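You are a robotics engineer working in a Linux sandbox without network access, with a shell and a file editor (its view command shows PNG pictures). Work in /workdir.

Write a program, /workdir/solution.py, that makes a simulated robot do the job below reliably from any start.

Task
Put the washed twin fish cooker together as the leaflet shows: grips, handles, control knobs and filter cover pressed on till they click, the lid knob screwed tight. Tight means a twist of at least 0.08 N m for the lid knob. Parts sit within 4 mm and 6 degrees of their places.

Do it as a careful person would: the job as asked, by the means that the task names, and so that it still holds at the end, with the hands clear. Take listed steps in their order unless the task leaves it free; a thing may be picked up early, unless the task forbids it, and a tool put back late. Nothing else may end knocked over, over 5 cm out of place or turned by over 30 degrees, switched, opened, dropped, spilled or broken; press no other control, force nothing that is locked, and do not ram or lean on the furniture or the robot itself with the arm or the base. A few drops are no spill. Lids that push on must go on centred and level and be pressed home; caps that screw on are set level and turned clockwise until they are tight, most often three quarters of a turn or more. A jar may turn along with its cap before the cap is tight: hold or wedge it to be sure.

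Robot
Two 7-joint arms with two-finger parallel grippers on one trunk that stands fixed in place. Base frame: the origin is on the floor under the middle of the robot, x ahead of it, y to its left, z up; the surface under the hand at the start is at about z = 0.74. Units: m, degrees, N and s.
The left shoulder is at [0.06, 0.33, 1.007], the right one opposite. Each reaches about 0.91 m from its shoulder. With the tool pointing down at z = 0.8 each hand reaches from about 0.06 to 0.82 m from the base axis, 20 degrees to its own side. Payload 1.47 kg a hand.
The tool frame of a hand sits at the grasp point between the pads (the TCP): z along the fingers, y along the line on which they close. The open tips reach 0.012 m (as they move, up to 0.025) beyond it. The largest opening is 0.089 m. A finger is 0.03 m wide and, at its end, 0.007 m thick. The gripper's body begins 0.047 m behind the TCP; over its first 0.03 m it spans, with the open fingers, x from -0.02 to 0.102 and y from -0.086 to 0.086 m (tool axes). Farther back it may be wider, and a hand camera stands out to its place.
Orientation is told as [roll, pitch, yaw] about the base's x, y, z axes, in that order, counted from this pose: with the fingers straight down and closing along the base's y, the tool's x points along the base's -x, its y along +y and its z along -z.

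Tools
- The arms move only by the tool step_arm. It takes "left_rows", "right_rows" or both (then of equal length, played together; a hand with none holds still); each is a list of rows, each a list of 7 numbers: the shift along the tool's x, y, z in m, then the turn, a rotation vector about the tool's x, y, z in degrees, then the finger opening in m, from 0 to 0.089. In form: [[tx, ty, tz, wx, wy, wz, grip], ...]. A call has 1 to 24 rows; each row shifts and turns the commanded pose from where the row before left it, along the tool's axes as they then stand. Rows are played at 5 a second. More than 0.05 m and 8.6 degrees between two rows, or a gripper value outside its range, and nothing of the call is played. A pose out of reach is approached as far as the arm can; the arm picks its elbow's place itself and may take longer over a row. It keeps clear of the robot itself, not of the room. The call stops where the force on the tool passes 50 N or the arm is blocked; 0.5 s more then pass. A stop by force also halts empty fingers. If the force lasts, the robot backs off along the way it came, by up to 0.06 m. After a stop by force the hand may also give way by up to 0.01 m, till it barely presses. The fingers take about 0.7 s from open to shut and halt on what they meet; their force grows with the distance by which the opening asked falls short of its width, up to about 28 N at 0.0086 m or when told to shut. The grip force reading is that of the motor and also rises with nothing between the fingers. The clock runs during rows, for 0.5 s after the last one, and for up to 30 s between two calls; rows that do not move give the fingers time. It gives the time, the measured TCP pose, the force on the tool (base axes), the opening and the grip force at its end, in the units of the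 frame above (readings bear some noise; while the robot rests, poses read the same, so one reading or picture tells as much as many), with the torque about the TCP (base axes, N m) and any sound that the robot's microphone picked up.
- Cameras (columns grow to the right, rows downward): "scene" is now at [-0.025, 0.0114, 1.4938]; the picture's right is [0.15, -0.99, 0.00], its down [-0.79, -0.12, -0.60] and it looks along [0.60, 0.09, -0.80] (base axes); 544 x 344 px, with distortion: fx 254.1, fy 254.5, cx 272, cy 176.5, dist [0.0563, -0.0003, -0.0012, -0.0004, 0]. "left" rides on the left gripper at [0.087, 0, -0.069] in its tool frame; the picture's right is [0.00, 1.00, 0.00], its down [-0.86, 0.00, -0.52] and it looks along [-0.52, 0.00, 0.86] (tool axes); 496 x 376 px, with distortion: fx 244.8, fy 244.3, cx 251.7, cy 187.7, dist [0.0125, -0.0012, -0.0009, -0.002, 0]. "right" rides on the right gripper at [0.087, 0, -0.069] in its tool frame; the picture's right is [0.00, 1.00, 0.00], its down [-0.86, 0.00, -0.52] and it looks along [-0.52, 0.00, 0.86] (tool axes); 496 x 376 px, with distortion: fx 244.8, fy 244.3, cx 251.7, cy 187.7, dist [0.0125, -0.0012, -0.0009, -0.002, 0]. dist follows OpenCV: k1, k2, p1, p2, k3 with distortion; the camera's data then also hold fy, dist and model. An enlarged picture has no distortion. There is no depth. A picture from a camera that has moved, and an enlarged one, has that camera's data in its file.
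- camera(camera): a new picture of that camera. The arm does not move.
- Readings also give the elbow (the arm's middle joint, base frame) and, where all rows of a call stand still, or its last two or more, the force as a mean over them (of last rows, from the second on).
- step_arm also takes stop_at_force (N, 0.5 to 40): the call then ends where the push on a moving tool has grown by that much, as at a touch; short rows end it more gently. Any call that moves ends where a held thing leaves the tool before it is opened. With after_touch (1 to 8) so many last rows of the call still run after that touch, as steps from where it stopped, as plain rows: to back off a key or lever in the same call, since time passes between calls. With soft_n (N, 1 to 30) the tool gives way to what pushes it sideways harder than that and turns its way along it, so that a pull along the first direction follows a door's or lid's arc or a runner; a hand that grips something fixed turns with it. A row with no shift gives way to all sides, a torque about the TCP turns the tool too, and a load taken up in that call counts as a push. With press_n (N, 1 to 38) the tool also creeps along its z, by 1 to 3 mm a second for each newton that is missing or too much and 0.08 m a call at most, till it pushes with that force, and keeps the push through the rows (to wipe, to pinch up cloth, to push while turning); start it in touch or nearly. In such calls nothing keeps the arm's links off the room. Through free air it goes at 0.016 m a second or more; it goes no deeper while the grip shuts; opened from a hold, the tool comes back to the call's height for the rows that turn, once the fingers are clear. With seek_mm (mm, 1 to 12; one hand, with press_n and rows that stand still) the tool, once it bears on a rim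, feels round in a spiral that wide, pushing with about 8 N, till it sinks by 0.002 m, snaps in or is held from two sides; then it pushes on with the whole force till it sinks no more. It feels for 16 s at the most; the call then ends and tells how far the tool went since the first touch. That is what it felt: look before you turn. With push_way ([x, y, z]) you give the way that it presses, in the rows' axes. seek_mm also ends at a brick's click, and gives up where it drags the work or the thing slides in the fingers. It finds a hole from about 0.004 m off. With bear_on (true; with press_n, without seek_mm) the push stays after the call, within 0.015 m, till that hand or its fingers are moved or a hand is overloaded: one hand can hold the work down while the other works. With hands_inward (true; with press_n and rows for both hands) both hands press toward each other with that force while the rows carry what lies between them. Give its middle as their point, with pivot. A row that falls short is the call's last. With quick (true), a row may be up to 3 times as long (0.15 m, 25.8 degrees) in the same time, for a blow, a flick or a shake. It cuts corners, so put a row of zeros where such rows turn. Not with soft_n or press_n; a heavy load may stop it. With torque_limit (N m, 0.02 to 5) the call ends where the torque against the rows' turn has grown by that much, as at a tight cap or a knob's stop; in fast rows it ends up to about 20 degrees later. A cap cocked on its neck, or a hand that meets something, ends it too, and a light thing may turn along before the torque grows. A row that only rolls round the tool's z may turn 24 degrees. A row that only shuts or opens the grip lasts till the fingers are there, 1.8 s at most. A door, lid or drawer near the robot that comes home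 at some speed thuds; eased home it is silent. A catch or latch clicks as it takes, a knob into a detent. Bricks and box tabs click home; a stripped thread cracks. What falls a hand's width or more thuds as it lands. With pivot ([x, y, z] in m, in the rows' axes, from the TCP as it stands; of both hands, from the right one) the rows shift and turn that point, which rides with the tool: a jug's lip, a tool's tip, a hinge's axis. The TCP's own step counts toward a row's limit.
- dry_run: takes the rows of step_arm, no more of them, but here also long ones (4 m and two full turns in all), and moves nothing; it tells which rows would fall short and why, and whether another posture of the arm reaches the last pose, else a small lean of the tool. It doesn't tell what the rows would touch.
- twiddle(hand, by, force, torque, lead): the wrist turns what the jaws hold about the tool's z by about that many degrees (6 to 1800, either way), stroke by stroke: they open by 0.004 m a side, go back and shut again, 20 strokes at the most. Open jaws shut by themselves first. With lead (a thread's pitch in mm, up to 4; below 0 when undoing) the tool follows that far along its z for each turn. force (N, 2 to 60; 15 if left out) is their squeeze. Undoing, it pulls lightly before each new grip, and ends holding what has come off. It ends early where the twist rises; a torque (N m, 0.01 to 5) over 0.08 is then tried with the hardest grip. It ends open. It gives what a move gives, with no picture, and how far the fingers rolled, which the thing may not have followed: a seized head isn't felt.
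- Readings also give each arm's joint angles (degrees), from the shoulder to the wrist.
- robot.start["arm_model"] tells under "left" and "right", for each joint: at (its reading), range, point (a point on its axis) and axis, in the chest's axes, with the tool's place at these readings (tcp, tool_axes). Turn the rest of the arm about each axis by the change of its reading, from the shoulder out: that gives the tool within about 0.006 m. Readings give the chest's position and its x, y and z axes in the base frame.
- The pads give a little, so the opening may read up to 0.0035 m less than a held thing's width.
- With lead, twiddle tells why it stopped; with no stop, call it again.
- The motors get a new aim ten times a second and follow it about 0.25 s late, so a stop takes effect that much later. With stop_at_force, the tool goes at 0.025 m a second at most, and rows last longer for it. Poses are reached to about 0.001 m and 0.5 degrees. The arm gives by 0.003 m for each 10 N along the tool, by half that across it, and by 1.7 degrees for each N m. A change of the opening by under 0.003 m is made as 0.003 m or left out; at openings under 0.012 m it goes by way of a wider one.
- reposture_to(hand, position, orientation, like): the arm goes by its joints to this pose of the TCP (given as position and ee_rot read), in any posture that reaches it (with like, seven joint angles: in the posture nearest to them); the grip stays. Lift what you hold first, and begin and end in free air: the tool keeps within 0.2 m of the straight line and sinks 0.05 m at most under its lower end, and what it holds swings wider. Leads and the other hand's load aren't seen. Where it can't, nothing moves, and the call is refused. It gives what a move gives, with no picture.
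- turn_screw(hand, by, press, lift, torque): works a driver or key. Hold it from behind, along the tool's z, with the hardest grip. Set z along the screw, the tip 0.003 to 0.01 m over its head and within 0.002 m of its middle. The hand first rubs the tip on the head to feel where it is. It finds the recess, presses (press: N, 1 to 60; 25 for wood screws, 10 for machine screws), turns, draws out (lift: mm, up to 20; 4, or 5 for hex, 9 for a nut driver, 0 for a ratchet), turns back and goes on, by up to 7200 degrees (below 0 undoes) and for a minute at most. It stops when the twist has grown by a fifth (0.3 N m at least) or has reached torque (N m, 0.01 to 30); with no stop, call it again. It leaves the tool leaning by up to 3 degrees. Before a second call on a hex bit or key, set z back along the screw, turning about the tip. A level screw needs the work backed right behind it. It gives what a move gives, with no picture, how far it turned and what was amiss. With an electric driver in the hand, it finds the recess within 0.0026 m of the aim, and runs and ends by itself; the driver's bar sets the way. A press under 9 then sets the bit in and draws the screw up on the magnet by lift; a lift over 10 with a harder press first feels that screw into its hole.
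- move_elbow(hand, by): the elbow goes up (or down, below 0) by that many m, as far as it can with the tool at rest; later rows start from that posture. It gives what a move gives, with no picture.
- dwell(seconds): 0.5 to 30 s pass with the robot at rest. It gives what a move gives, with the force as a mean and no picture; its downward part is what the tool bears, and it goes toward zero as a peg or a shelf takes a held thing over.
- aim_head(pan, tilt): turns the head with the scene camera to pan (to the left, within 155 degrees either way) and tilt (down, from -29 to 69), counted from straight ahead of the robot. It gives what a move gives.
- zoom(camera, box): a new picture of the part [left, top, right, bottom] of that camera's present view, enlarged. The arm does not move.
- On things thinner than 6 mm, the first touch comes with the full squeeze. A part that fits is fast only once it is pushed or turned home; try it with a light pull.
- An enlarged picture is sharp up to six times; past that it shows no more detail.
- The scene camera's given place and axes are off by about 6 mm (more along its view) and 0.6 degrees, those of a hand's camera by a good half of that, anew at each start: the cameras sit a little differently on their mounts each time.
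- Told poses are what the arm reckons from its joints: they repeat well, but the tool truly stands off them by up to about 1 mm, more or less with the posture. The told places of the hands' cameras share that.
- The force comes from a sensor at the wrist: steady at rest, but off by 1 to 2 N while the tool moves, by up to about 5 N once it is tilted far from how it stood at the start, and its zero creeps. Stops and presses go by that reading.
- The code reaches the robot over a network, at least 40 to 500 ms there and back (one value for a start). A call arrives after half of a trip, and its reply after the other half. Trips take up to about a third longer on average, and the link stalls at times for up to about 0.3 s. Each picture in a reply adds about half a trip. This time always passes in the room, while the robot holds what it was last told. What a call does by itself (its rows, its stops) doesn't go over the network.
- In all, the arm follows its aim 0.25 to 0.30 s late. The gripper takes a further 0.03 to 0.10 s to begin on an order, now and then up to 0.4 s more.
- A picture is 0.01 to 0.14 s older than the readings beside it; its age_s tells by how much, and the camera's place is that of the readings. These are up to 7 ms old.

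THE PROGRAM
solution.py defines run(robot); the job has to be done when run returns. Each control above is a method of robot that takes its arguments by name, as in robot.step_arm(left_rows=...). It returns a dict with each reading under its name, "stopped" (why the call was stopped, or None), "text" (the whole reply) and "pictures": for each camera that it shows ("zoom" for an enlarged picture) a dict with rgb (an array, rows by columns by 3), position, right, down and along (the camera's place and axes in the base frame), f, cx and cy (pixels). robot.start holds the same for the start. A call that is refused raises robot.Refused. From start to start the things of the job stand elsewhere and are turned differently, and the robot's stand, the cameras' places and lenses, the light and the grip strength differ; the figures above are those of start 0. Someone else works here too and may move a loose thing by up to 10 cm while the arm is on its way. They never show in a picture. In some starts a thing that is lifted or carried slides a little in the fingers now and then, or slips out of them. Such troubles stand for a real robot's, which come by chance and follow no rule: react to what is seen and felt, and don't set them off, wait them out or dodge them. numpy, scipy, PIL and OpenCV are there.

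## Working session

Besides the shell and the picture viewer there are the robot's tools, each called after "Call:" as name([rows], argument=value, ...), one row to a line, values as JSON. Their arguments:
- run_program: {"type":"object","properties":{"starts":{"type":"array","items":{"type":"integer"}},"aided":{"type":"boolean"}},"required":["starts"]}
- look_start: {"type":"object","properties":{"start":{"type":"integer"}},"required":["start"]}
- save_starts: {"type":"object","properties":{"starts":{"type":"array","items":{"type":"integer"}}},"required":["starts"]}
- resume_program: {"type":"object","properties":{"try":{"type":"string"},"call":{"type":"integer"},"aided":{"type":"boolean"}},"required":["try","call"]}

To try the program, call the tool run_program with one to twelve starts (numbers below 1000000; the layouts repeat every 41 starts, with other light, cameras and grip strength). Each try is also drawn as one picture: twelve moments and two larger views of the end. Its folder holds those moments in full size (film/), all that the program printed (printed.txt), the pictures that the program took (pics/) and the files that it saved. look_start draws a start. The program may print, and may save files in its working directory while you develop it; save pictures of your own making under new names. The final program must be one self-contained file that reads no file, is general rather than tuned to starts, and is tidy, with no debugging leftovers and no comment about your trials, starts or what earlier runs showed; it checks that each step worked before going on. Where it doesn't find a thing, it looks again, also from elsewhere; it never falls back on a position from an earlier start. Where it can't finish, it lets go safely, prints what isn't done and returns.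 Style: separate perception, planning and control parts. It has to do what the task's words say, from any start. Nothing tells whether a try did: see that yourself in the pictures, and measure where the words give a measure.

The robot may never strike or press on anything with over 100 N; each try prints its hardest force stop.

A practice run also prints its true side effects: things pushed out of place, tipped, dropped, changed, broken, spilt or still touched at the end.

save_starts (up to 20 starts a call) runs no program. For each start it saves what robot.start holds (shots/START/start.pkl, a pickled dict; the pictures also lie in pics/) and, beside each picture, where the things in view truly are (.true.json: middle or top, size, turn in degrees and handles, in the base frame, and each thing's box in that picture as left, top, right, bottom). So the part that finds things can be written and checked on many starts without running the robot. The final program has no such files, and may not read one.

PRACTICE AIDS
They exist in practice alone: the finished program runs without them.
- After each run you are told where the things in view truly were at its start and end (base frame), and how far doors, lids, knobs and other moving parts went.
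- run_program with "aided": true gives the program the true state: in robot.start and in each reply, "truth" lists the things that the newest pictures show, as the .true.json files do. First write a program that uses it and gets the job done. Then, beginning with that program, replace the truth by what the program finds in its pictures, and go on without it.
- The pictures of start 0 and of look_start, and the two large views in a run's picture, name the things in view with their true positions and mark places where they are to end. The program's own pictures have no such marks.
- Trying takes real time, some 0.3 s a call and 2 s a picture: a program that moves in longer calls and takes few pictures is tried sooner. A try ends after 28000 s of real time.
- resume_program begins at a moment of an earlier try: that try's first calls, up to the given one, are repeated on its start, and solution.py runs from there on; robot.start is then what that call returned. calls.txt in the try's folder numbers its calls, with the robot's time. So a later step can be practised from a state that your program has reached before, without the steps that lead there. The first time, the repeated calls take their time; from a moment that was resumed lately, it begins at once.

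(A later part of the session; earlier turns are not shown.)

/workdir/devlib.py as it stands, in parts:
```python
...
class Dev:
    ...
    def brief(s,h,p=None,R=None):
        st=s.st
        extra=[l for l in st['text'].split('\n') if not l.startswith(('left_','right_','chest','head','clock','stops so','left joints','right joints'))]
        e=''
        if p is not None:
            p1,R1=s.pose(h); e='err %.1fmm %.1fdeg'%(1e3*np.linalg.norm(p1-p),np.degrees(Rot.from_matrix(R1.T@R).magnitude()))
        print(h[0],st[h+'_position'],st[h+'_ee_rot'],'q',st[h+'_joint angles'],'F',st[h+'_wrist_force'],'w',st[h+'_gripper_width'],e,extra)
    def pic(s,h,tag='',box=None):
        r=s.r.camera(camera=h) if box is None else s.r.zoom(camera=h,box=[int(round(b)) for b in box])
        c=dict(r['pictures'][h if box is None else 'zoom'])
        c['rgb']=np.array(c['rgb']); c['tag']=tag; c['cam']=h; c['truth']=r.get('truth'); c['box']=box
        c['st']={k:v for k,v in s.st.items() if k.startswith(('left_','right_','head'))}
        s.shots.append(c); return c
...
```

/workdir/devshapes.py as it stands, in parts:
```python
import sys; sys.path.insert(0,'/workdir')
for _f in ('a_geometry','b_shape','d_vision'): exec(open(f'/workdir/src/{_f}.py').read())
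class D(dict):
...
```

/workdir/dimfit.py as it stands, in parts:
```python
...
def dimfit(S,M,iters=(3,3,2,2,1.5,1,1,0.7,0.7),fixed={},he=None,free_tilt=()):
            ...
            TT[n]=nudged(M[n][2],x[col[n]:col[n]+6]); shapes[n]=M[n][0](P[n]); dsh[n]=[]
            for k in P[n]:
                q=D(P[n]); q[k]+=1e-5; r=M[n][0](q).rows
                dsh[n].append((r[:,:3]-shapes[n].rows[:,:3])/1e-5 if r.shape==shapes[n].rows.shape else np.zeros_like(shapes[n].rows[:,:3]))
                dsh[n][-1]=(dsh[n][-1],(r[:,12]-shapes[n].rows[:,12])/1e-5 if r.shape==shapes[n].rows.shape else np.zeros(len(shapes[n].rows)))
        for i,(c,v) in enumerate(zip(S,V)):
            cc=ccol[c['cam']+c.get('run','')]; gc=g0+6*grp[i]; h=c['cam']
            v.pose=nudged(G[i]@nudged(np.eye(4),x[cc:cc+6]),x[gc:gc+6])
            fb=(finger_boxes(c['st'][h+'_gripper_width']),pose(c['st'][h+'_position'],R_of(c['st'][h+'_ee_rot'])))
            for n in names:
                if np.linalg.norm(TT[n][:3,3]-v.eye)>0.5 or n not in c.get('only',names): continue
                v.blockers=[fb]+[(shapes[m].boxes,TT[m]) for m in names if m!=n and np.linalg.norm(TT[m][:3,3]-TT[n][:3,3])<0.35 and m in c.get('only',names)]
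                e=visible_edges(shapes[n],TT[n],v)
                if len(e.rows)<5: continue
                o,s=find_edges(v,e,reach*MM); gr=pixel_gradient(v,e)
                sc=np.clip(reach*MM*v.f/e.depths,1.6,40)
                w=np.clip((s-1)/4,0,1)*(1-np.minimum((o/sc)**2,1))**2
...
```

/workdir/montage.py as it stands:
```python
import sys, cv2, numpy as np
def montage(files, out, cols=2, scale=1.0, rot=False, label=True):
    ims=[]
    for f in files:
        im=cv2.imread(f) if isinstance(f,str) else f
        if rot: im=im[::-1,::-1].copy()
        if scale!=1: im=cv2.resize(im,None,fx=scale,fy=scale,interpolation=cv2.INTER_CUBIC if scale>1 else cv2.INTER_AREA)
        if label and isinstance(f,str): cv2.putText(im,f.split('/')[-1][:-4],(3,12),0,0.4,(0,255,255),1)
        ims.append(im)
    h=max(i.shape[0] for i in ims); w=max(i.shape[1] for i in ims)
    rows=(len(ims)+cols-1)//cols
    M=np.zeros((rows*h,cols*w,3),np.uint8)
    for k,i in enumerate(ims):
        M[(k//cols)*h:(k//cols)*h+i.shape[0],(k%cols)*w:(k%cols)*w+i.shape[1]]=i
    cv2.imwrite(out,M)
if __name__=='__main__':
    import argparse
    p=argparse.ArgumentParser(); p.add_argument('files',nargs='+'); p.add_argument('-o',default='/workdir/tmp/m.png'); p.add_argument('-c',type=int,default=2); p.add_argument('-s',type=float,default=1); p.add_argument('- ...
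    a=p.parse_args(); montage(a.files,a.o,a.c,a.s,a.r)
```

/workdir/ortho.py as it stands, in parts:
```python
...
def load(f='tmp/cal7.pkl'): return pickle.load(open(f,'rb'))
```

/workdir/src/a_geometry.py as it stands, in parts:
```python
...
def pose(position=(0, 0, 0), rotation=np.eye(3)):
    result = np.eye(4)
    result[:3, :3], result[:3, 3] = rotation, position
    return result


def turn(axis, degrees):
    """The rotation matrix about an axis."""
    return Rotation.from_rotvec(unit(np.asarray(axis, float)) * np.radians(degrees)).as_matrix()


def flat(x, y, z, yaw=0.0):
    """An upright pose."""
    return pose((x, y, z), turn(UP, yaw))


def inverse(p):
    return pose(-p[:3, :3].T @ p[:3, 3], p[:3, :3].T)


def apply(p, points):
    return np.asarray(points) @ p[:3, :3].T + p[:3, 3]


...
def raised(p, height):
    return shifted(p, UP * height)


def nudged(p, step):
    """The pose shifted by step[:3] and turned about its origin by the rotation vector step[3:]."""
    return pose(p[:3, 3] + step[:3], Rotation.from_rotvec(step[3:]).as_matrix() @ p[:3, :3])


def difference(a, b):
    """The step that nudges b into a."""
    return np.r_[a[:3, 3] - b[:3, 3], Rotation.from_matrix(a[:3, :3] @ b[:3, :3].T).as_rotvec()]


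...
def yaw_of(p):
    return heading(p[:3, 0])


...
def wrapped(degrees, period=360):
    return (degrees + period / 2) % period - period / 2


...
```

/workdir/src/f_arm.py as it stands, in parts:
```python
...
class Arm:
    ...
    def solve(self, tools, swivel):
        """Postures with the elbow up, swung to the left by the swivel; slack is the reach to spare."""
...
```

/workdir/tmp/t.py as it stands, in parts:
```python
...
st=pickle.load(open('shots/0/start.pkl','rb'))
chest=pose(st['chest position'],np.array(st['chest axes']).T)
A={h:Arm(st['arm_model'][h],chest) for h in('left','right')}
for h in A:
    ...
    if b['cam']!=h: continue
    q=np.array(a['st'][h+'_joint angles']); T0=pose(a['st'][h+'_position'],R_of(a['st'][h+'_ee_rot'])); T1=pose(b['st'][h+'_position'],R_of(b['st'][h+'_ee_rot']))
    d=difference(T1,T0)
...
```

View /workdir/tmp/m.png

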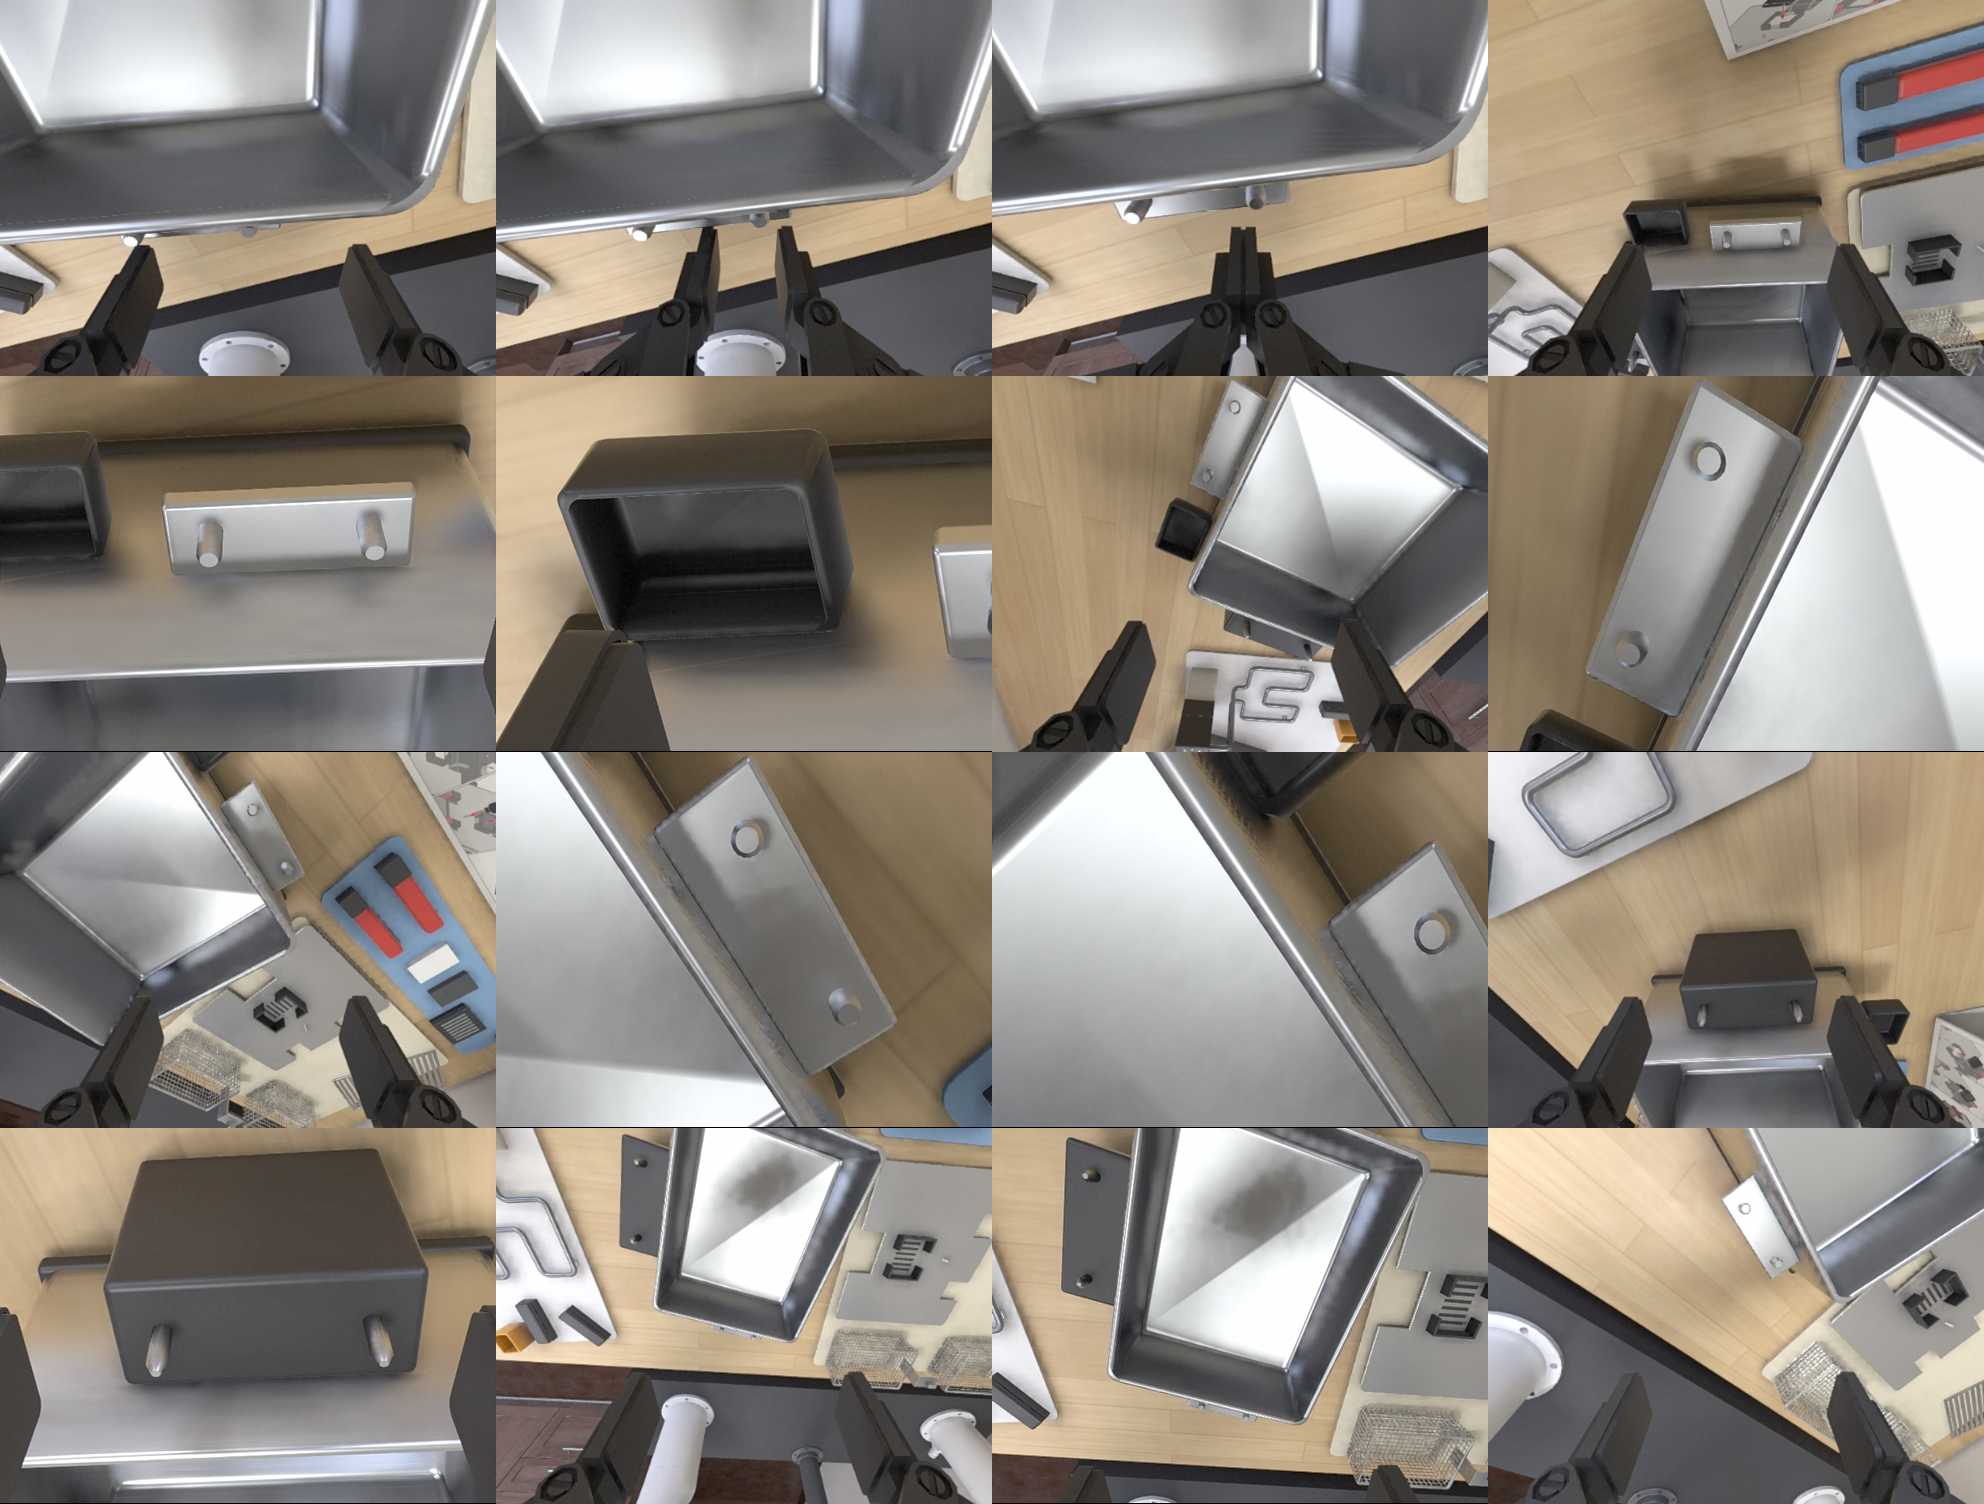

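View /workdir/tmp/m2.png

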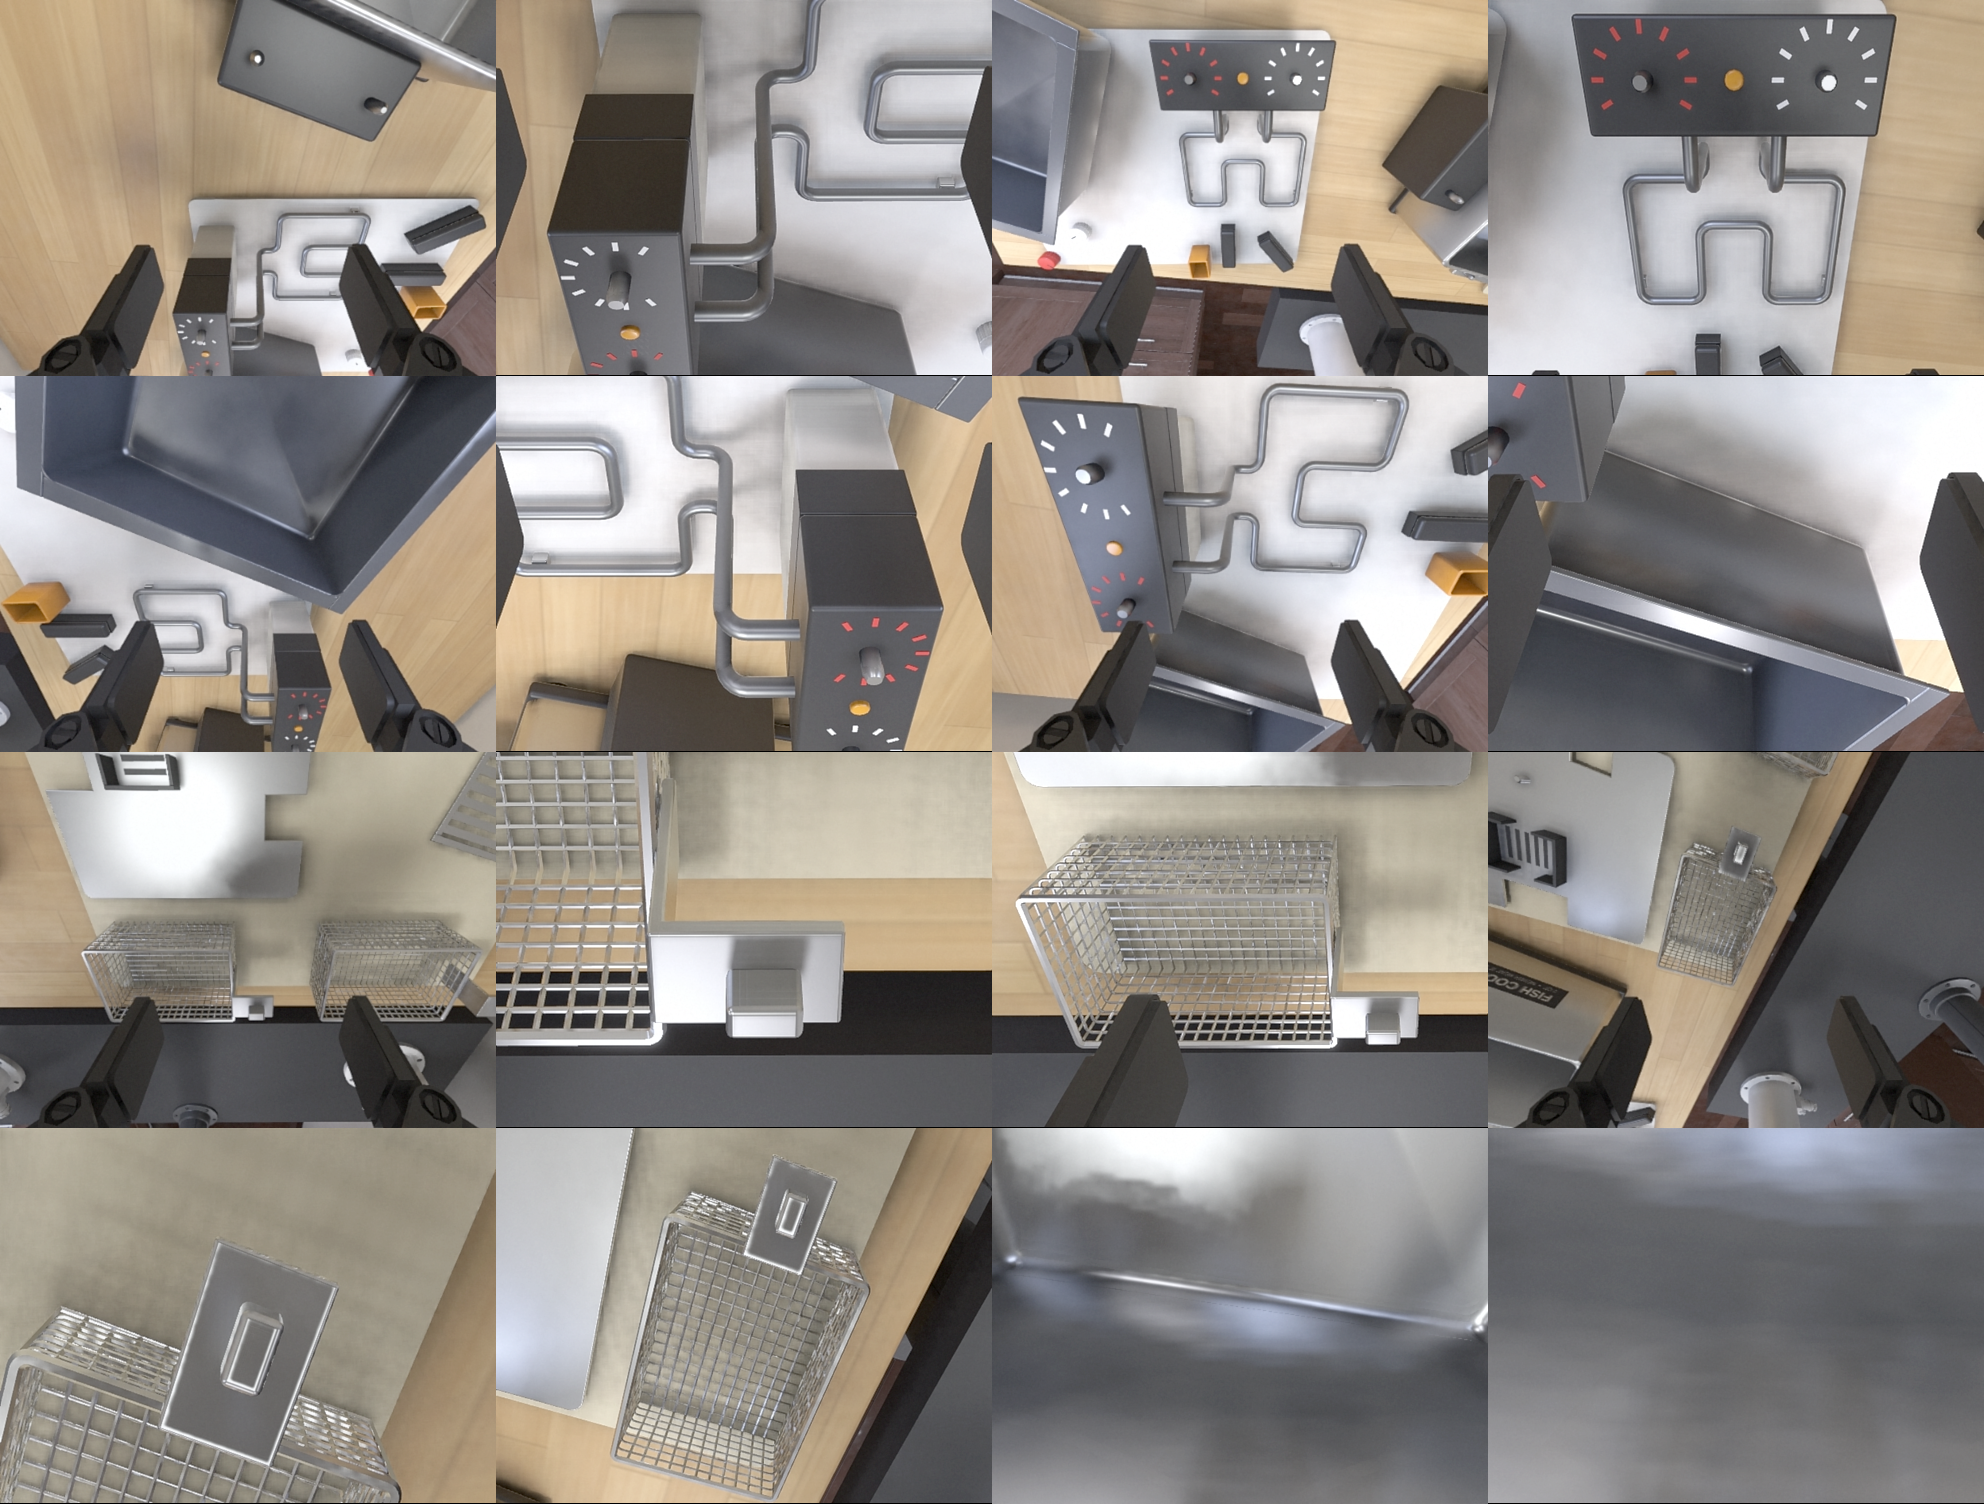

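```bash
cd /workdir && python3 -c "
import json
d=json.load(open('shots/0/pics/'+sorted(__import__('os').listdir('shots/0/pics'))[0])) if 0 else None
import glob
for f in glob.glob('shots/0/pics/*scene*.true.json'): print(open(f).read()[:2500])
"; ls runs/005_start0 runs/006_start0 runs/007_start0 runs/004_start0; cat ortho.py | head -40; python3 - <<'E'
import pickle
for r in ('005_start0','006_start0','004_start0'):
    try:
        S=pickle.load(open(f'/workdir/runs/{r}/shots.pkl','rb')); print(r,[(i,c['tag'],c['cam'],c['box']) for i,c in enumerate(S)][:60])
    except Exception as e: print(r,e)
E
```

```text
{"time_s": 0.0, "things": [{"name": "fish cooker housing", "centre": [0.631, 0.26, 0.802], "size": [0.313, 0.258, 0.125], "yaw": -82.0, "tilt": 0, "foot_top_z": [0.74, 0.865], "box": [182, 113, 272, 178]}, {"name": "enamel oil pot", "centre": [0.592, 0.857, 0.798], "size": [0.246, 0.206, 0.1], "yaw": -174.0, "tilt": 0, "foot_top_z": [0.748, 0.848], "box": [10, 99, 115, 163]}, {"name": "heater unit", "centre": [0.524, 0.561, 0.817], "size": [0.174, 0.222, 0.138], "yaw": -92.0, "tilt": 0, "foot_top_z": [0.748, 0.886], "box": [108, 115, 171, 189]}, {"name": "element guard", "centre": [0.53, -0.365, 0.778], "size": [0.2, 0.14, 0.06], "yaw": 173.0, "tilt": 0, "foot_top_z": [0.748, 0.808], "box": [379, 167, 426, 223]}, {"name": "small fry basket", "centre": [0.358, 0.142, 0.787], "size": [0.091, 0.167, 0.094], "yaw": 98.0, "tilt": 0, "foot_top_z": [0.74, 0.834], "box": [229, 183, 262, 242]}, {"name": "small fry basket", "centre": [0.339, -0.268, 0.795], "size": [0.091, 0.167, 0.094], "yaw": 0.0, "tilt": 0, "foot_top_z": [0.748, 0.842], "box": [349, 214, 420, 257]}, {"name": "drip cup", "centre": [0.344, 0.645, 0.768], "size": [0.033, 0.043, 0.04], "yaw": -45.0, "tilt":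 0, "foot_top_z": [0.748, 0.788], "box": [84, 189, 105, 208]}, {"name": "fish cooker lid", "centre": [0.536, -0.055, 0.763], "size": [0.246, 0.206, 0.03], "yaw": 0.0, "tilt": 0, "foot_top_z": [0.748, 0.777], "box": [278, 151, 341, 212]}, {"name": "grease filter", "centre": [0.74, -0.13, 0.752], "size": [0.057, 0.041, 0.009], "yaw": 0.0, "tilt": 0, "foot_top_z": [0.748, 0.757], "box": [327, 136, 337, 149]}, {"name": "charcoal filter", "centre": [0.74, -0.2, 0.752], "size": [0.057, 0.041, 0.009], "yaw": 0.0, "tilt": 0, "foot_top_z": [0.748, 0.757], "box": [348, 138, 356, 150]}, {"name": "red heat knob", "centre": [0.284, 0.913, 0.755], "size": [0.03, 0.03, 0.017], "yaw": -131.0, "tilt": 31, "foot_top_z": [0.737, 0.773], "box": [-5, 202, 10, 212]}, {"name": "white timer knob", "centre": [0.327, 0.796, 0.756], "size": [0.03, 0.03, 0.017], "yaw": 178.0, "tilt": 0, "foot_top_z": [0.748, 0.765], "box": [41, 194, 55, 204]}, {"name": "basket handle", "centre": [0.713, -0.013, 0.757], "size": [0.024, 0.12, 0.018], "yaw": 0.0, "tilt": 0, "foot_top_z": [0.748, 0.766], "box": [288, 138, 318, 148]}, {"name": "side grip", "centre": [0.332, 0.593, 0.76], "size": [0.024, 0.084, 0.024], "yaw": -92.0, "tilt": 0, "foot_top_z": [0.748, 0.772], "box": [98, 193, 122, 219]}, {"name": "basket handle", "centre": [0.767, -0.
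runs/004_start0:
calls.txt
film
film.png
pics
printed.txt
solution.py

runs/005_start0:
calls.txt
film
film.png
pics
printed.txt
solution.py

runs/006_start0:
calls.txt
film
film.png
pics
printed.txt
shots.pkl
solution.py

runs/007_start0:
calls.txt
film
film.png
pics
printed.txt
shots.pkl
solution.py
import sys; sys.path.insert(0,'/workdir')
from devlib import *
from montage import montage
def proj(c,X):
    d=(X-c['P'])@c['R']; x=d[...,0]/d[...,2]; y=d[...,1]/d[...,2]
    if 'dist' in c:
        k1,k2,p1,p2,k3=c['dist']; r2=x*x+y*y; k=1+k1*r2+k2*r2*r2
        x,y=x*k+2*p1*x*y+p2*(r2+2*x*x), y*k+p1*(r2+2*y*y)+2*p2*x*y
    return c['cx']+c['f']*x, c['cy']+c.get('fy',c['f'])*y
def ortho(c,org,yaw,rng,z,S,plane='z',grid=10,gamma=0.7):
    """rng in mm (x0,x1,y0,y1), S px per mm"""
    a,b=np.meshgrid(np.arange(rng[0],rng[1],1/S),np.arange(rng[3],rng[2],-1/S))
    zz=np.full_like(a,z)
    L={'z':(a,b,zz),'y':(a,zz,b),'x':(zz,a,b)}[plane]
    X=np.stack(L,-1)*1e-3@Rz(yaw).T+org
    u,v=proj(c,X)
    im=cv2.remap(c['rgb'][...,::-1].copy(),u.astype('f4'),v.astype('f4'),cv2.INTER_CUBIC)
    im=((im/255.)**gamma*255).astype('u1'); o=im.copy()
    for x in range(int(np.ceil(rng[0]/grid))*grid,int(rng[1]),grid):
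        p=int(round((x-rng[0])*S)); cv2.line(o,(p,0),(p,o.shape[0]),(0,255,0),1)
    for y in range(int(np.ceil(rng[2]/grid))*grid,int(rng[3]),grid):
        p=int(round((rng[3]-y)*S)); cv2.line(o,(0,p),(o.shape[1],p),(0,255,0),1)
    im=cv2.addWeighted(im,0.8,o,0.2,0)
    st=grid*int(np.ceil(34/(grid*S)))
    for x in range(int(np.ceil(rng[0]/st))*st,int(rng[1]),st): cv2.putText(im,str(x),(int((x-rng[0])*S)-8,im.shape[0]-3),0,0.35,(0,255,255),1)
    for y in range(int(np.ceil(rng[2]/st))*st,int(rng[3]),st): cv2.putText(im,str(y),(1,int((rng[3]-y)*S)+3),0,0.35,(0,255,255),1)
    return im
def load(f='tmp/cal7.pkl'): return pickle.load(open(f,'rb'))
005_start0 [Errno 2] No such file or directory: '/workdir/runs/005_start0/shots.pkl'
006_start0 [(0, 'housing', 'left', None), (1, 'housing', 'left', [np.float64(58.17866255276732), np.float64(0.0), np.float64(445.4610064276025), np.float64(293.5850026147944)]), (2, 'housing', 'left', None), (3, 'housing', 'left', [np.float64(200.85789571882776), np.float64(135.75076943822316), np.float64(324.21541569040266), np.float64(229.2637281263525)]), (4, 'housing', 'left', [np.float64(333.39165044060235), np.float64(8.799916521462485), np.float64(481.967095261247), np.float64(121.42968920808016)]), (5, 'housing', 'left', [np.float64(39.09555075506931), np.float64(33.69125287154385), np.float64(174.42844013108942), np.float64(136.28231417272042)]), (6, 'housing', 'left', [np.float64(106.51995054035771), np.float64(109.30554922137821), np.float64(190.94548245525132), np.float64(173.30554922137821)]), (7, 'housing', 'left', None), (8, 'housing', 'left', [np.float64(26.896782106753534), np.float64(0.0), np.float64(489.228299872098), np.float64(350.47711830598695)]), (9, 'housing', 'left', [np.float64(262.6050658966601), np.float64(112.36946070347224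), np.float64(399.66872100395267), np.float64(216.2725540912585)]), (10, 'housing', 'left', [np.float64(280.61730534722574), np.float64(0.0), np.float64(466.4065379362662), np.float64(140.84022470459516)]), (11, 'heater', 'left', None), (12, 'heater', 'left', [np.float64(20.15486765710068), np.float64(0.0), np.float64(496.0), np.float64(360.7213100018753)]), (13, 'heater', 'left', None), (14, 'heater', 'left', [np.float64(0.0), np.float64(0.0), np.float64(496.0), np.float64(376.0)]), (15, 'heater', 'left', None), (16, 'heater', 'left', [np.float64(148.42156452837202), np.float64(24.97107230910207), np.float64(352.7782218299486), np.float64(179.88660284416818)]), (17, 'heater', 'left', None), (18, 'heater', 'left', [np.float64(102.20646925155091), np.float64(0.0), np.float64(398.1718218075601), np.float64(224.36083177632952)]), (19, 'pot', 'left', None), (20, 'pot', 'left', [np.float64(61.829084310963225), np.float64(0.0), np.float64(448.30879041822345), np.float64(292.97655140389077)]), (21, 'small', 'left', None), (22, 'small', 'left', [np.float64(251.30255245391373), np.float64(81.01134826579909), np.float64(360.4545425275625), np.float64(163.7555988055006)]), (23, 'small', 'left', [np.float64(167.39768652310454), np.float64(46.177445218301), np.float64(321.7329554413285), np.float64(163.17353617243856)]), (24, 'small', 'left', [np.float64(54.80590898370424), np.float64(58.53291361554443), np.float64(205.70826402446176), np.float64(172.9266343722477)]), (25, 'small', 'left', None), (26, 'small', 'left', [np.float64(409.3904166740284), np.float64(14.971889849126562), np.float64(496.0), np.float64(80.62754172526633)]), (27, 'small', 'left', [np.float64(362.43020373570334), np.float64(73.06611286762269), np.float64(446.855735650597), np.float64(137.06611286762268)]), (28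, 'lid', 'right', None), (29, 'lid', 'right', [np.float64(67.39293703831913), np.float64(0.0), np.float64(435.5722991254658), np.float64(279.1037099692886)]), (30, 'lid', 'right', [np.float64(209.9073851032064), np.float64(52.93847363010635), np.float64(343.74724915380546), np.float64(154.39772541039918)]), (31, 'tray', 'right', None), (32, 'tray', 'right', [np.float64(223.02258054889833), np.float64(26.05819177685035), np.float64(422.22609766381083), np.float64(177.0673095897679)]), (33, 'tray', 'right', [np.float64(33.52200723103209), np.float64(43.072389750473576), np.float64(212.94131383645743), np.float64(179.0837995965218)]), (34, 'tray', 'right', None), (35, 'tray', 'right', [np.float64(196.3068299278033), np.float64(66.87771340620772), np.float64(354.1642028168035), np.float64(186.54378640270784)]), (36, 'tray', 'right', [np.float64(119.65321670855478), np.float64(21.58789027059929), np.float64(238.60617393169173), np.float64(111.76190623007408)]), (37, 'guard', 'right', None), (38, 'guard', 'right', [np.float64(29.097129007256513), np.float64(0.0), np.float64(424.2544612684107), np.float64(299.5547518753911)]), (39, 'basket', 'right', None), (40, 'basket', 'right', [np.float64(34.17624979182949), np.float64(0.0), np.float64(496.0), np.float64(350.09219773845183)]), (41, 'basket', 'right', [np.float64(89.6329474498064), np.float64(0.0), np.float64(320.8971236040658), np.float64(175.31316579435796)])]
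004_start0 [Errno 2] No such file or directory: '/workdir/runs/004_start0/shots.pkl'
```

```bash
cd /workdir && cat > lab.py <<'E'
import sys; sys.path.insert(0,'/workdir')
for _f in ('a_geometry','f_arm'): exec(open(f'/workdir/src/{_f}.py').read())
import pickle
DOWN=pose(rotation=np.diag([-1.,1,-1]))
def hold(x,y,z,yaw): return flat(x*MM,y*MM,z*MM,yaw)@DOWN
def mm(x,y,z,yaw=0): return flat(x*MM,y*MM,z*MM,yaw)
FIT=pickle.load(open('/workdir/tmp/fit7.pkl','rb'))[1]
ST0=pickle.load(open('/workdir/shots/0/start.pkl','rb'))
class Lab:
    def __init__(s,robot):
        s.r=robot; s.st=robot.start; s.shots=[]
        if 'left_position' not in s.st: s.st=robot.dwell(seconds=0.5)
        chest=pose(ST0['chest position'],np.array(ST0['chest axes']).T)
        s.A={h:Arm(ST0['arm_model'][h],chest) for h in('left','right')}
        s.w={h:min(s.st[h+'_gripper_width'],0.089) for h in s.A}
    def T(s,h='left'): return pose(s.st[h+'_position'],Rotation.from_euler('xyz',s.st[h+'_ee_rot'],degrees=True).as_matrix())@DOWN
    def brief(s,h,tag='',T=None):
        st=s.st
        extra=[l for l in st['text'].split('\n') if not l.startswith(('left_','right_','chest','head','clock','stops so','left joints','right joints'))]
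        e='' if T is None else 'err %s %s'%((difference(s.T(h),T)[:3]*1e3).round(1),np.degrees(difference(s.T(h),T)[3:]).round(1))
        print(f"{st['clock']:.0f}",tag,h[0],st[h+'_position'],'F',st[h+'_wrist_force'],'M',st[h+'_moment'],'w',st[h+'_gripper_width'],st[h+'_finger_force'],e,extra)
    def best(s,Ts,h='left',sw=None):
        sw=(0 if h=='left' else 20) if sw is None else sw
        P=[s.A[h].solve(np.array(T),sw) for T in Ts]
        c=[np.abs(p.joints[:,6]).max() for p in P]; print('j7',np.round(c),'slack',[p.slack.min().round(3) for p in P])
        return int(np.argmin(c))
    def jump(s,T,h='left',sw=None):
        sw=(0 if h=='left' else 20) if sw is None else sw
        q=s.A[h].solve(T,sw).joints[0]
        e=Rotation.from_matrix((T@DOWN)[:3,:3]).as_euler('xyz',degrees=True)
        s.st=s.r.reposture_to(hand=h,position=T[:3,3].tolist(),orientation=e.tolist(),like=q.tolist()); s.brief(h,'jump',T)
    def rows(s,T0,T,w,step,deg):
        d=difference(T,T0); n=int(max(np.ceil(np.linalg.norm(d[:3])/step),np.ceil(np.degrees(np.linalg.norm(d[3:]))/deg),1))
        f=np.arange(n+1)/n
        if n>2: n=n+2; u=np.r_[0.25,0.7,np.ones(n-4),0.7,0.25]; f=np.r_[0,np.cumsum(u)]/u.sum()
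        P=[nudged(T0,d*k) for k in f]; rows=[]
        for a,b in zip(P,P[1:]):
            r=inverse(a)@b; rows.append([*map(float,r[:3,3]),*map(float,np.degrees(Rotation.from_matrix(r[:3,:3]).as_rotvec())),float(w)])
        return rows
    def go(s,T,h='left',w=None,step=0.035,deg=7,tag='go',still=0,**kw):
        if w is not None: s.w[h]=w
        rows=s.rows(s.T(h),T,s.w[h],step,deg)+[[0.]*6+[float(s.w[h])]]*still
        for i in range(0,len(rows),24):
            s.st=s.r.step_arm(**{h+'_rows':rows[i:i+24]},**kw)
            if s.st['stopped']: break
        s.brief(h,tag,T)
    def via(s,T,h='left',**kw):
        """go with a turn that keeps j7 off its limit"""
        T0=s.T(h); sw=0 if h=='left' else 20
        d=difference(T,T0); mid=nudged(T0,d/2); alt=pose(mid[:3,3],turn(UP,180)@mid[:3,:3])
        q0,q1=s.st[h+'_joint angles'][6],s.A[h].solve(T,sw).joints[0,6]
        m=[s.A[h].solve(x,sw).joints[0,6] for x in (mid,alt)]
        if abs(m[1]-(q0+q1)/2)<abs(m[0]-(q0+q1)/2): s.go(alt,h,**kw)
        s.go(T,h,**kw)
    def up(s,z,h='left',**kw):
        T=s.T(h); T[2,3]=z; s.go(T,h,**kw)
    def grip(s,w,h='left'):
        s.w[h]=w; s.st=s.r.step_arm(**{h+'_rows':[[0.]*6+[float(w)]]}); s.brief(h,'grip')
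    def still(s,n,h='left',tag='still',**kw):
        s.st=s.r.step_arm(**{h+'_rows':[[0.]*6+[float(s.w[h])]]*n},**kw); s.brief(h,tag)
    def pic(s,h='left',names=(),tag='',box=None,frame=None):
        r=s.r.camera(camera=h) if box is None else s.r.zoom(camera=h,box=[int(round(b)) for b in box])
        c=dict(r['pictures'][h if box is None else 'zoom'])
        c['rgb']=np.array(c['rgb']); c['tag']=tag; c['cam']=h; c['truth']=r.get('truth'); c['box']=box
        c['st']={k:v for k,v in s.st.items() if k.startswith(('left_','right_','head'))}
        s.shots.append(c); pickle.dump(s.shots,open('shots.pkl','wb'))
        tr=r.get('truth') or []
        if isinstance(tr,dict): tr=tr.get('things',[])
        for t in tr:
            if any(n in t['name'] for n in names):
                ex='' if frame is None else 'in frame %s yaw %.0f'%((apply(inverse(frame),t['centre'])*1e3).round(1),wrapped(t['yaw']-yaw_of(frame)))
                print('   TRUTH',t['name'],t['centre'],t['yaw'],'tilt',t['tilt'],t['foot_top_z'],ex)
        return c
    def pick(s,obj,gs,goal,w,h='left',z=0.98):
        k=s.best([[obj@g,goal@g] for g in gs],h); g=gs[k]; T=obj@g
        A=T.copy(); A[2,3]=z
        s.jump(A,h); s.go(raised(T,0.03),h,w=w); s.go(T,h,step=0.01,stop_at_force=10); s.grip(0,h)
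        return g
def both(x,y,z,yaw): return [hold(x,y,z,yaw),hold(x,y,z,yaw+180)]
E
cat > solution.py <<'E'
import sys; sys.path.insert(0,'/workdir')
from lab import *
def run(robot):
    L=Lab(robot); H=FIT['housing']
    print(robot.start['arm_model']['left']['range'])
    L.jump(hold(550,-250,1100,-170),'right')
    L.jump(hold(360,330,900,-90))
    for w in (0.089,0.075,0.06,0.045,0.03,0.015,0.0):
        L.go(hold(360,330,775,-90),w=w); L.still(4)
        L.go(hold(360,330,745,-90),step=0.002,stop_at_force=3,tag=f'touch {w}')
        L.up(0.78)
    L.up(0.98,w=0.06)
    # cup
    goal=H@mm(141,70,64)
    g=L.pick(FIT['cup'],both(0,0,48,0),goal,0.065)
    L.up(0.95); L.pic(names=['cup'])
    L.via(raised(goal@g,0.09)); L.go(raised(goal@g,0.03),still=2); L.pic(names=['cup'],frame=H)
    L.go(raised(goal@g,-0.02),step=0.003,stop_at_force=5); L.pic(names=['cup'],frame=H)
    L.grip(0.06); L.up(0.98); L.pic(names=['cup'],frame=H)
    # grip
    goal=H@mm(137.7,-37.5,92)
    g=L.pick(FIT['grip'],both(0,0,20,0),goal,0.089)
    L.up(0.95); L.pic(names=['grip'])
    L.via(raised(goal@g,0.09)); L.go(raised(goal@g,0.025),still=2); L.pic(names=['grip'],frame=H)
    L.go(raised(goal@g,-0.01),step=0.003,stop_at_force=5); L.pic(names=['grip'],frame=H)
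    for n in (8,14,20,28):
        L.still(6,press_n=n,tag=f'press {n}')
    L.pic(names=['grip'],frame=H)
    L.grip(0.089); L.up(0.98); L.pic(names=['grip'],frame=H)
E
```

```text
(no output)
```

Call:
run_program(starts=[0], aided=true)

```text
start 0: the program ran to its end; ended at 115 s after 64 calls; force stops 0; side effects: none; picture: runs/009_start0/film.png
truly, at the start (base frame, m): fish cooker housing middle [0.631, 0.26, 0.802], turned -82.0 degrees; enamel oil pot middle [0.592, 0.857, 0.798], turned -174.0 degrees; heater unit middle [0.524, 0.561, 0.817], turned -92.0 degrees; element guard middle [0.53, -0.365, 0.778], turned 173.0 degrees; small fry basket middle [0.358, 0.142, 0.787], turned 98.0 degrees; small fry basket middle [0.339, -0.268, 0.795], turned 0.0 degrees; drip cup middle [0.344, 0.645, 0.768], turned -45.0 degrees; fish cooker lid middle [0.536, -0.055, 0.763], turned 0.0 degrees; grease filter middle [0.74, -0.13, 0.752], turned 0.0 degrees; charcoal filter middle [0.74, -0.2, 0.752], turned 0.0 degrees; red heat knob middle [0.284, 0.913, 0.755], turned -131.0 degrees; white timer knob middle [0.327, 0.796, 0.756], turned 178.0 degrees; basket handle middle [0.713, -0.013, 0.757], turned 0.0 degrees; side grip middle [0.332, 0.593, 0.76], turned -92.0 degrees; basket handle middle [0.767, -0.013, 0.757], turned 0.0 degrees; side grip middle [0.342, 0.493, 0.76], turned -36.0 degrees
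truly, at the end (base frame, m): fish cooker housing middle [0.631, 0.26, 0.802], turned -82.0 degrees; enamel oil pot middle [0.592, 0.857, 0.798], turned -174.0 degrees; heater unit middle [0.524, 0.561, 0.817], turned -92.0 degrees; element guard middle [0.53, -0.365, 0.778], turned 173.0 degrees; small fry basket middle [0.358, 0.142, 0.787], turned 98.0 degrees; small fry basket middle [0.339, -0.268, 0.795], turned 0.0 degrees; drip cup middle [0.694, 0.132, 0.824], turned -82.0 degrees; fish cooker lid middle [0.536, -0.055, 0.763], turned 0.0 degrees; grease filter middle [0.74, -0.13, 0.752], turned 0.0 degrees; charcoal filter middle [0.74, -0.2, 0.752], turned 0.0 degrees; red heat knob middle [0.284, 0.913, 0.755], turned -131.0 degrees; basket handle middle [0.713, -0.013, 0.757], turned 0.0 degrees; side grip middle [0.588, 0.118, 0.855], turned -82.0 degrees; basket handle middle [0.767, -0.013, 0.757], turned 0.0 degrees; side grip middle [0.342, 0.493, 0.76], turned -36.0 degrees; filter cover middle [0.74, -0.278, 0.754], turned 0.0 degrees
-0.   0.1] []
90 go l [0.3322, 0.5944, 0.7683] F [-0.2, -0.5, 0.5] M [0.08, -0.04, 0.0] w 0.0887 0.0 err [-0.2  0.2  0.3] [ 0.1 -0.  -0.4] []
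91 grip l [0.3324, 0.5946, 0.7686] F [0.0, -0.4, 0.3] M [0.06, -0.01, 0.0] w 0.084 27.5  []
94 go l [0.3329, 0.5948, 0.9491] F [0.2, -0.1, -0.1] M [0.02, 0.02, -0.01] w 0.084 27.9 err [ 0.5  0.2 -0.9] [0.  0.1 0. ] []
   TRUTH side grip [0.333, 0.594, 0.941] -92.0 tilt 0 [0.929, 0.953] 
   TRUTH side grip [0.342, 0.493, 0.76] -36.0 tilt 0 [0.748, 0.772] 
98 go l [0.5878, 0.1221, 0.9435] F [0.1, -0.3, -0.2] M [0.05, 0.02, -0.01] w 0.084 27.7 err [1.3 1.3 1.6] [-0.3 -0.1  0.4] []
100 go l [0.5861, 0.1207, 0.8774] F [0.0, -0.5, 0.0] M [0.07, 0.0, 0.0] w 0.084 27.9 err [-0.4 -0.1  0.5] [ 0.1 -0.1 -0.2] []
   TRUTH side grip [0.586, 0.119, 0.869] -82.0 tilt 0 [0.857, 0.881] in frame [139.4 -38.3 129.1] yaw -0
   TRUTH side grip [0.342, 0.493, 0.76] -36.0 tilt 0 [0.748, 0.772] in frame [-265.6 -226.3   20. ] yaw 46
102 go l [0.5875, 0.1203, 0.8636] F [-0.2, -0.1, 0.6] M [0.03, -0.02, 0.0] w 0.084 27.5 err [ 1.  -0.5 21.7] [ 0.1 -0.1 -0.2] ["stopped in row 9 (left hand): the force on the tool changed by as much as was asked; the commanded pose now lies on the row's line, as far along as the tool got"]
   TRUTH side grip [0.587, 0.119, 0.855] -82.0 tilt 0 [0.843, 0.867] in frame [139.5 -37.3 115.1] yaw -0
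   TRUTH side grip [0.342, 0.493, 0.76] -36.0 tilt 0 [0.748, 0.772] in frame [-265.6 -226.3   20. ] yaw 46
105 press 8 l [0.5875, 0.12, 0.8635] F [-0.4, 0.4, 7.2] M [0.06, 0.04, 0.0] w 0.084 27.8  []
107 press 14 l [0.5879, 0.1198, 0.8635] F [-2.7, 0.9, 12.7] M [0.06, 0.13, -0.02] w 0.084 27.6  []
108 press 20 l [0.5885, 0.1195, 0.8631] F [-4.5, 2.8, 20.4] M [0.05, 0.28, -0.05] w 0.084 28.4  []
110 press 28 l [0.5898, 0.1185, 0.8569] F [-3.8, 1.2, 23.7] M [0.04, 0.19, 0.0] w 0.084 27.6  []
   TRUTH side grip [0.59, 0.117, 0.855] -82.0 tilt 0 [0.843, 0.867] in frame [141.9 -34.6 115.1] yaw -0
   TRUTH side grip [0.342, 0.493, 0.76] -36.0 tilt 0 [0.748, 0.772] in frame [-265.6 -226.3   20. ] yaw 46
113 grip l [0.5895, 0.1187, 0.8571] F [0.2, -0.4, -0.1] M [0.07, 0.03, 0.0] w 0.0887 0.1  []
114 go l [0.588, 0.1206, 0.9641] F [0.2, -0.3, -0.1] M [0.04, 0.03, 0.0] w 0.0887 0.0 err [ -1.5   1.9 -15.9] [ 0.1  0.7 -0. ] []
   TRUTH side grip [0.588, 0.118, 0.855] -82.0 tilt 0 [0.843, 0.867] in frame [140.7 -36.4 115.1] yaw -0
   TRUTH side grip [0.342, 0.493, 0.76] -36.0 tilt 0 [0.748, 0.772] in frame [-265.6 -226.3   20. ] yaw 46
```

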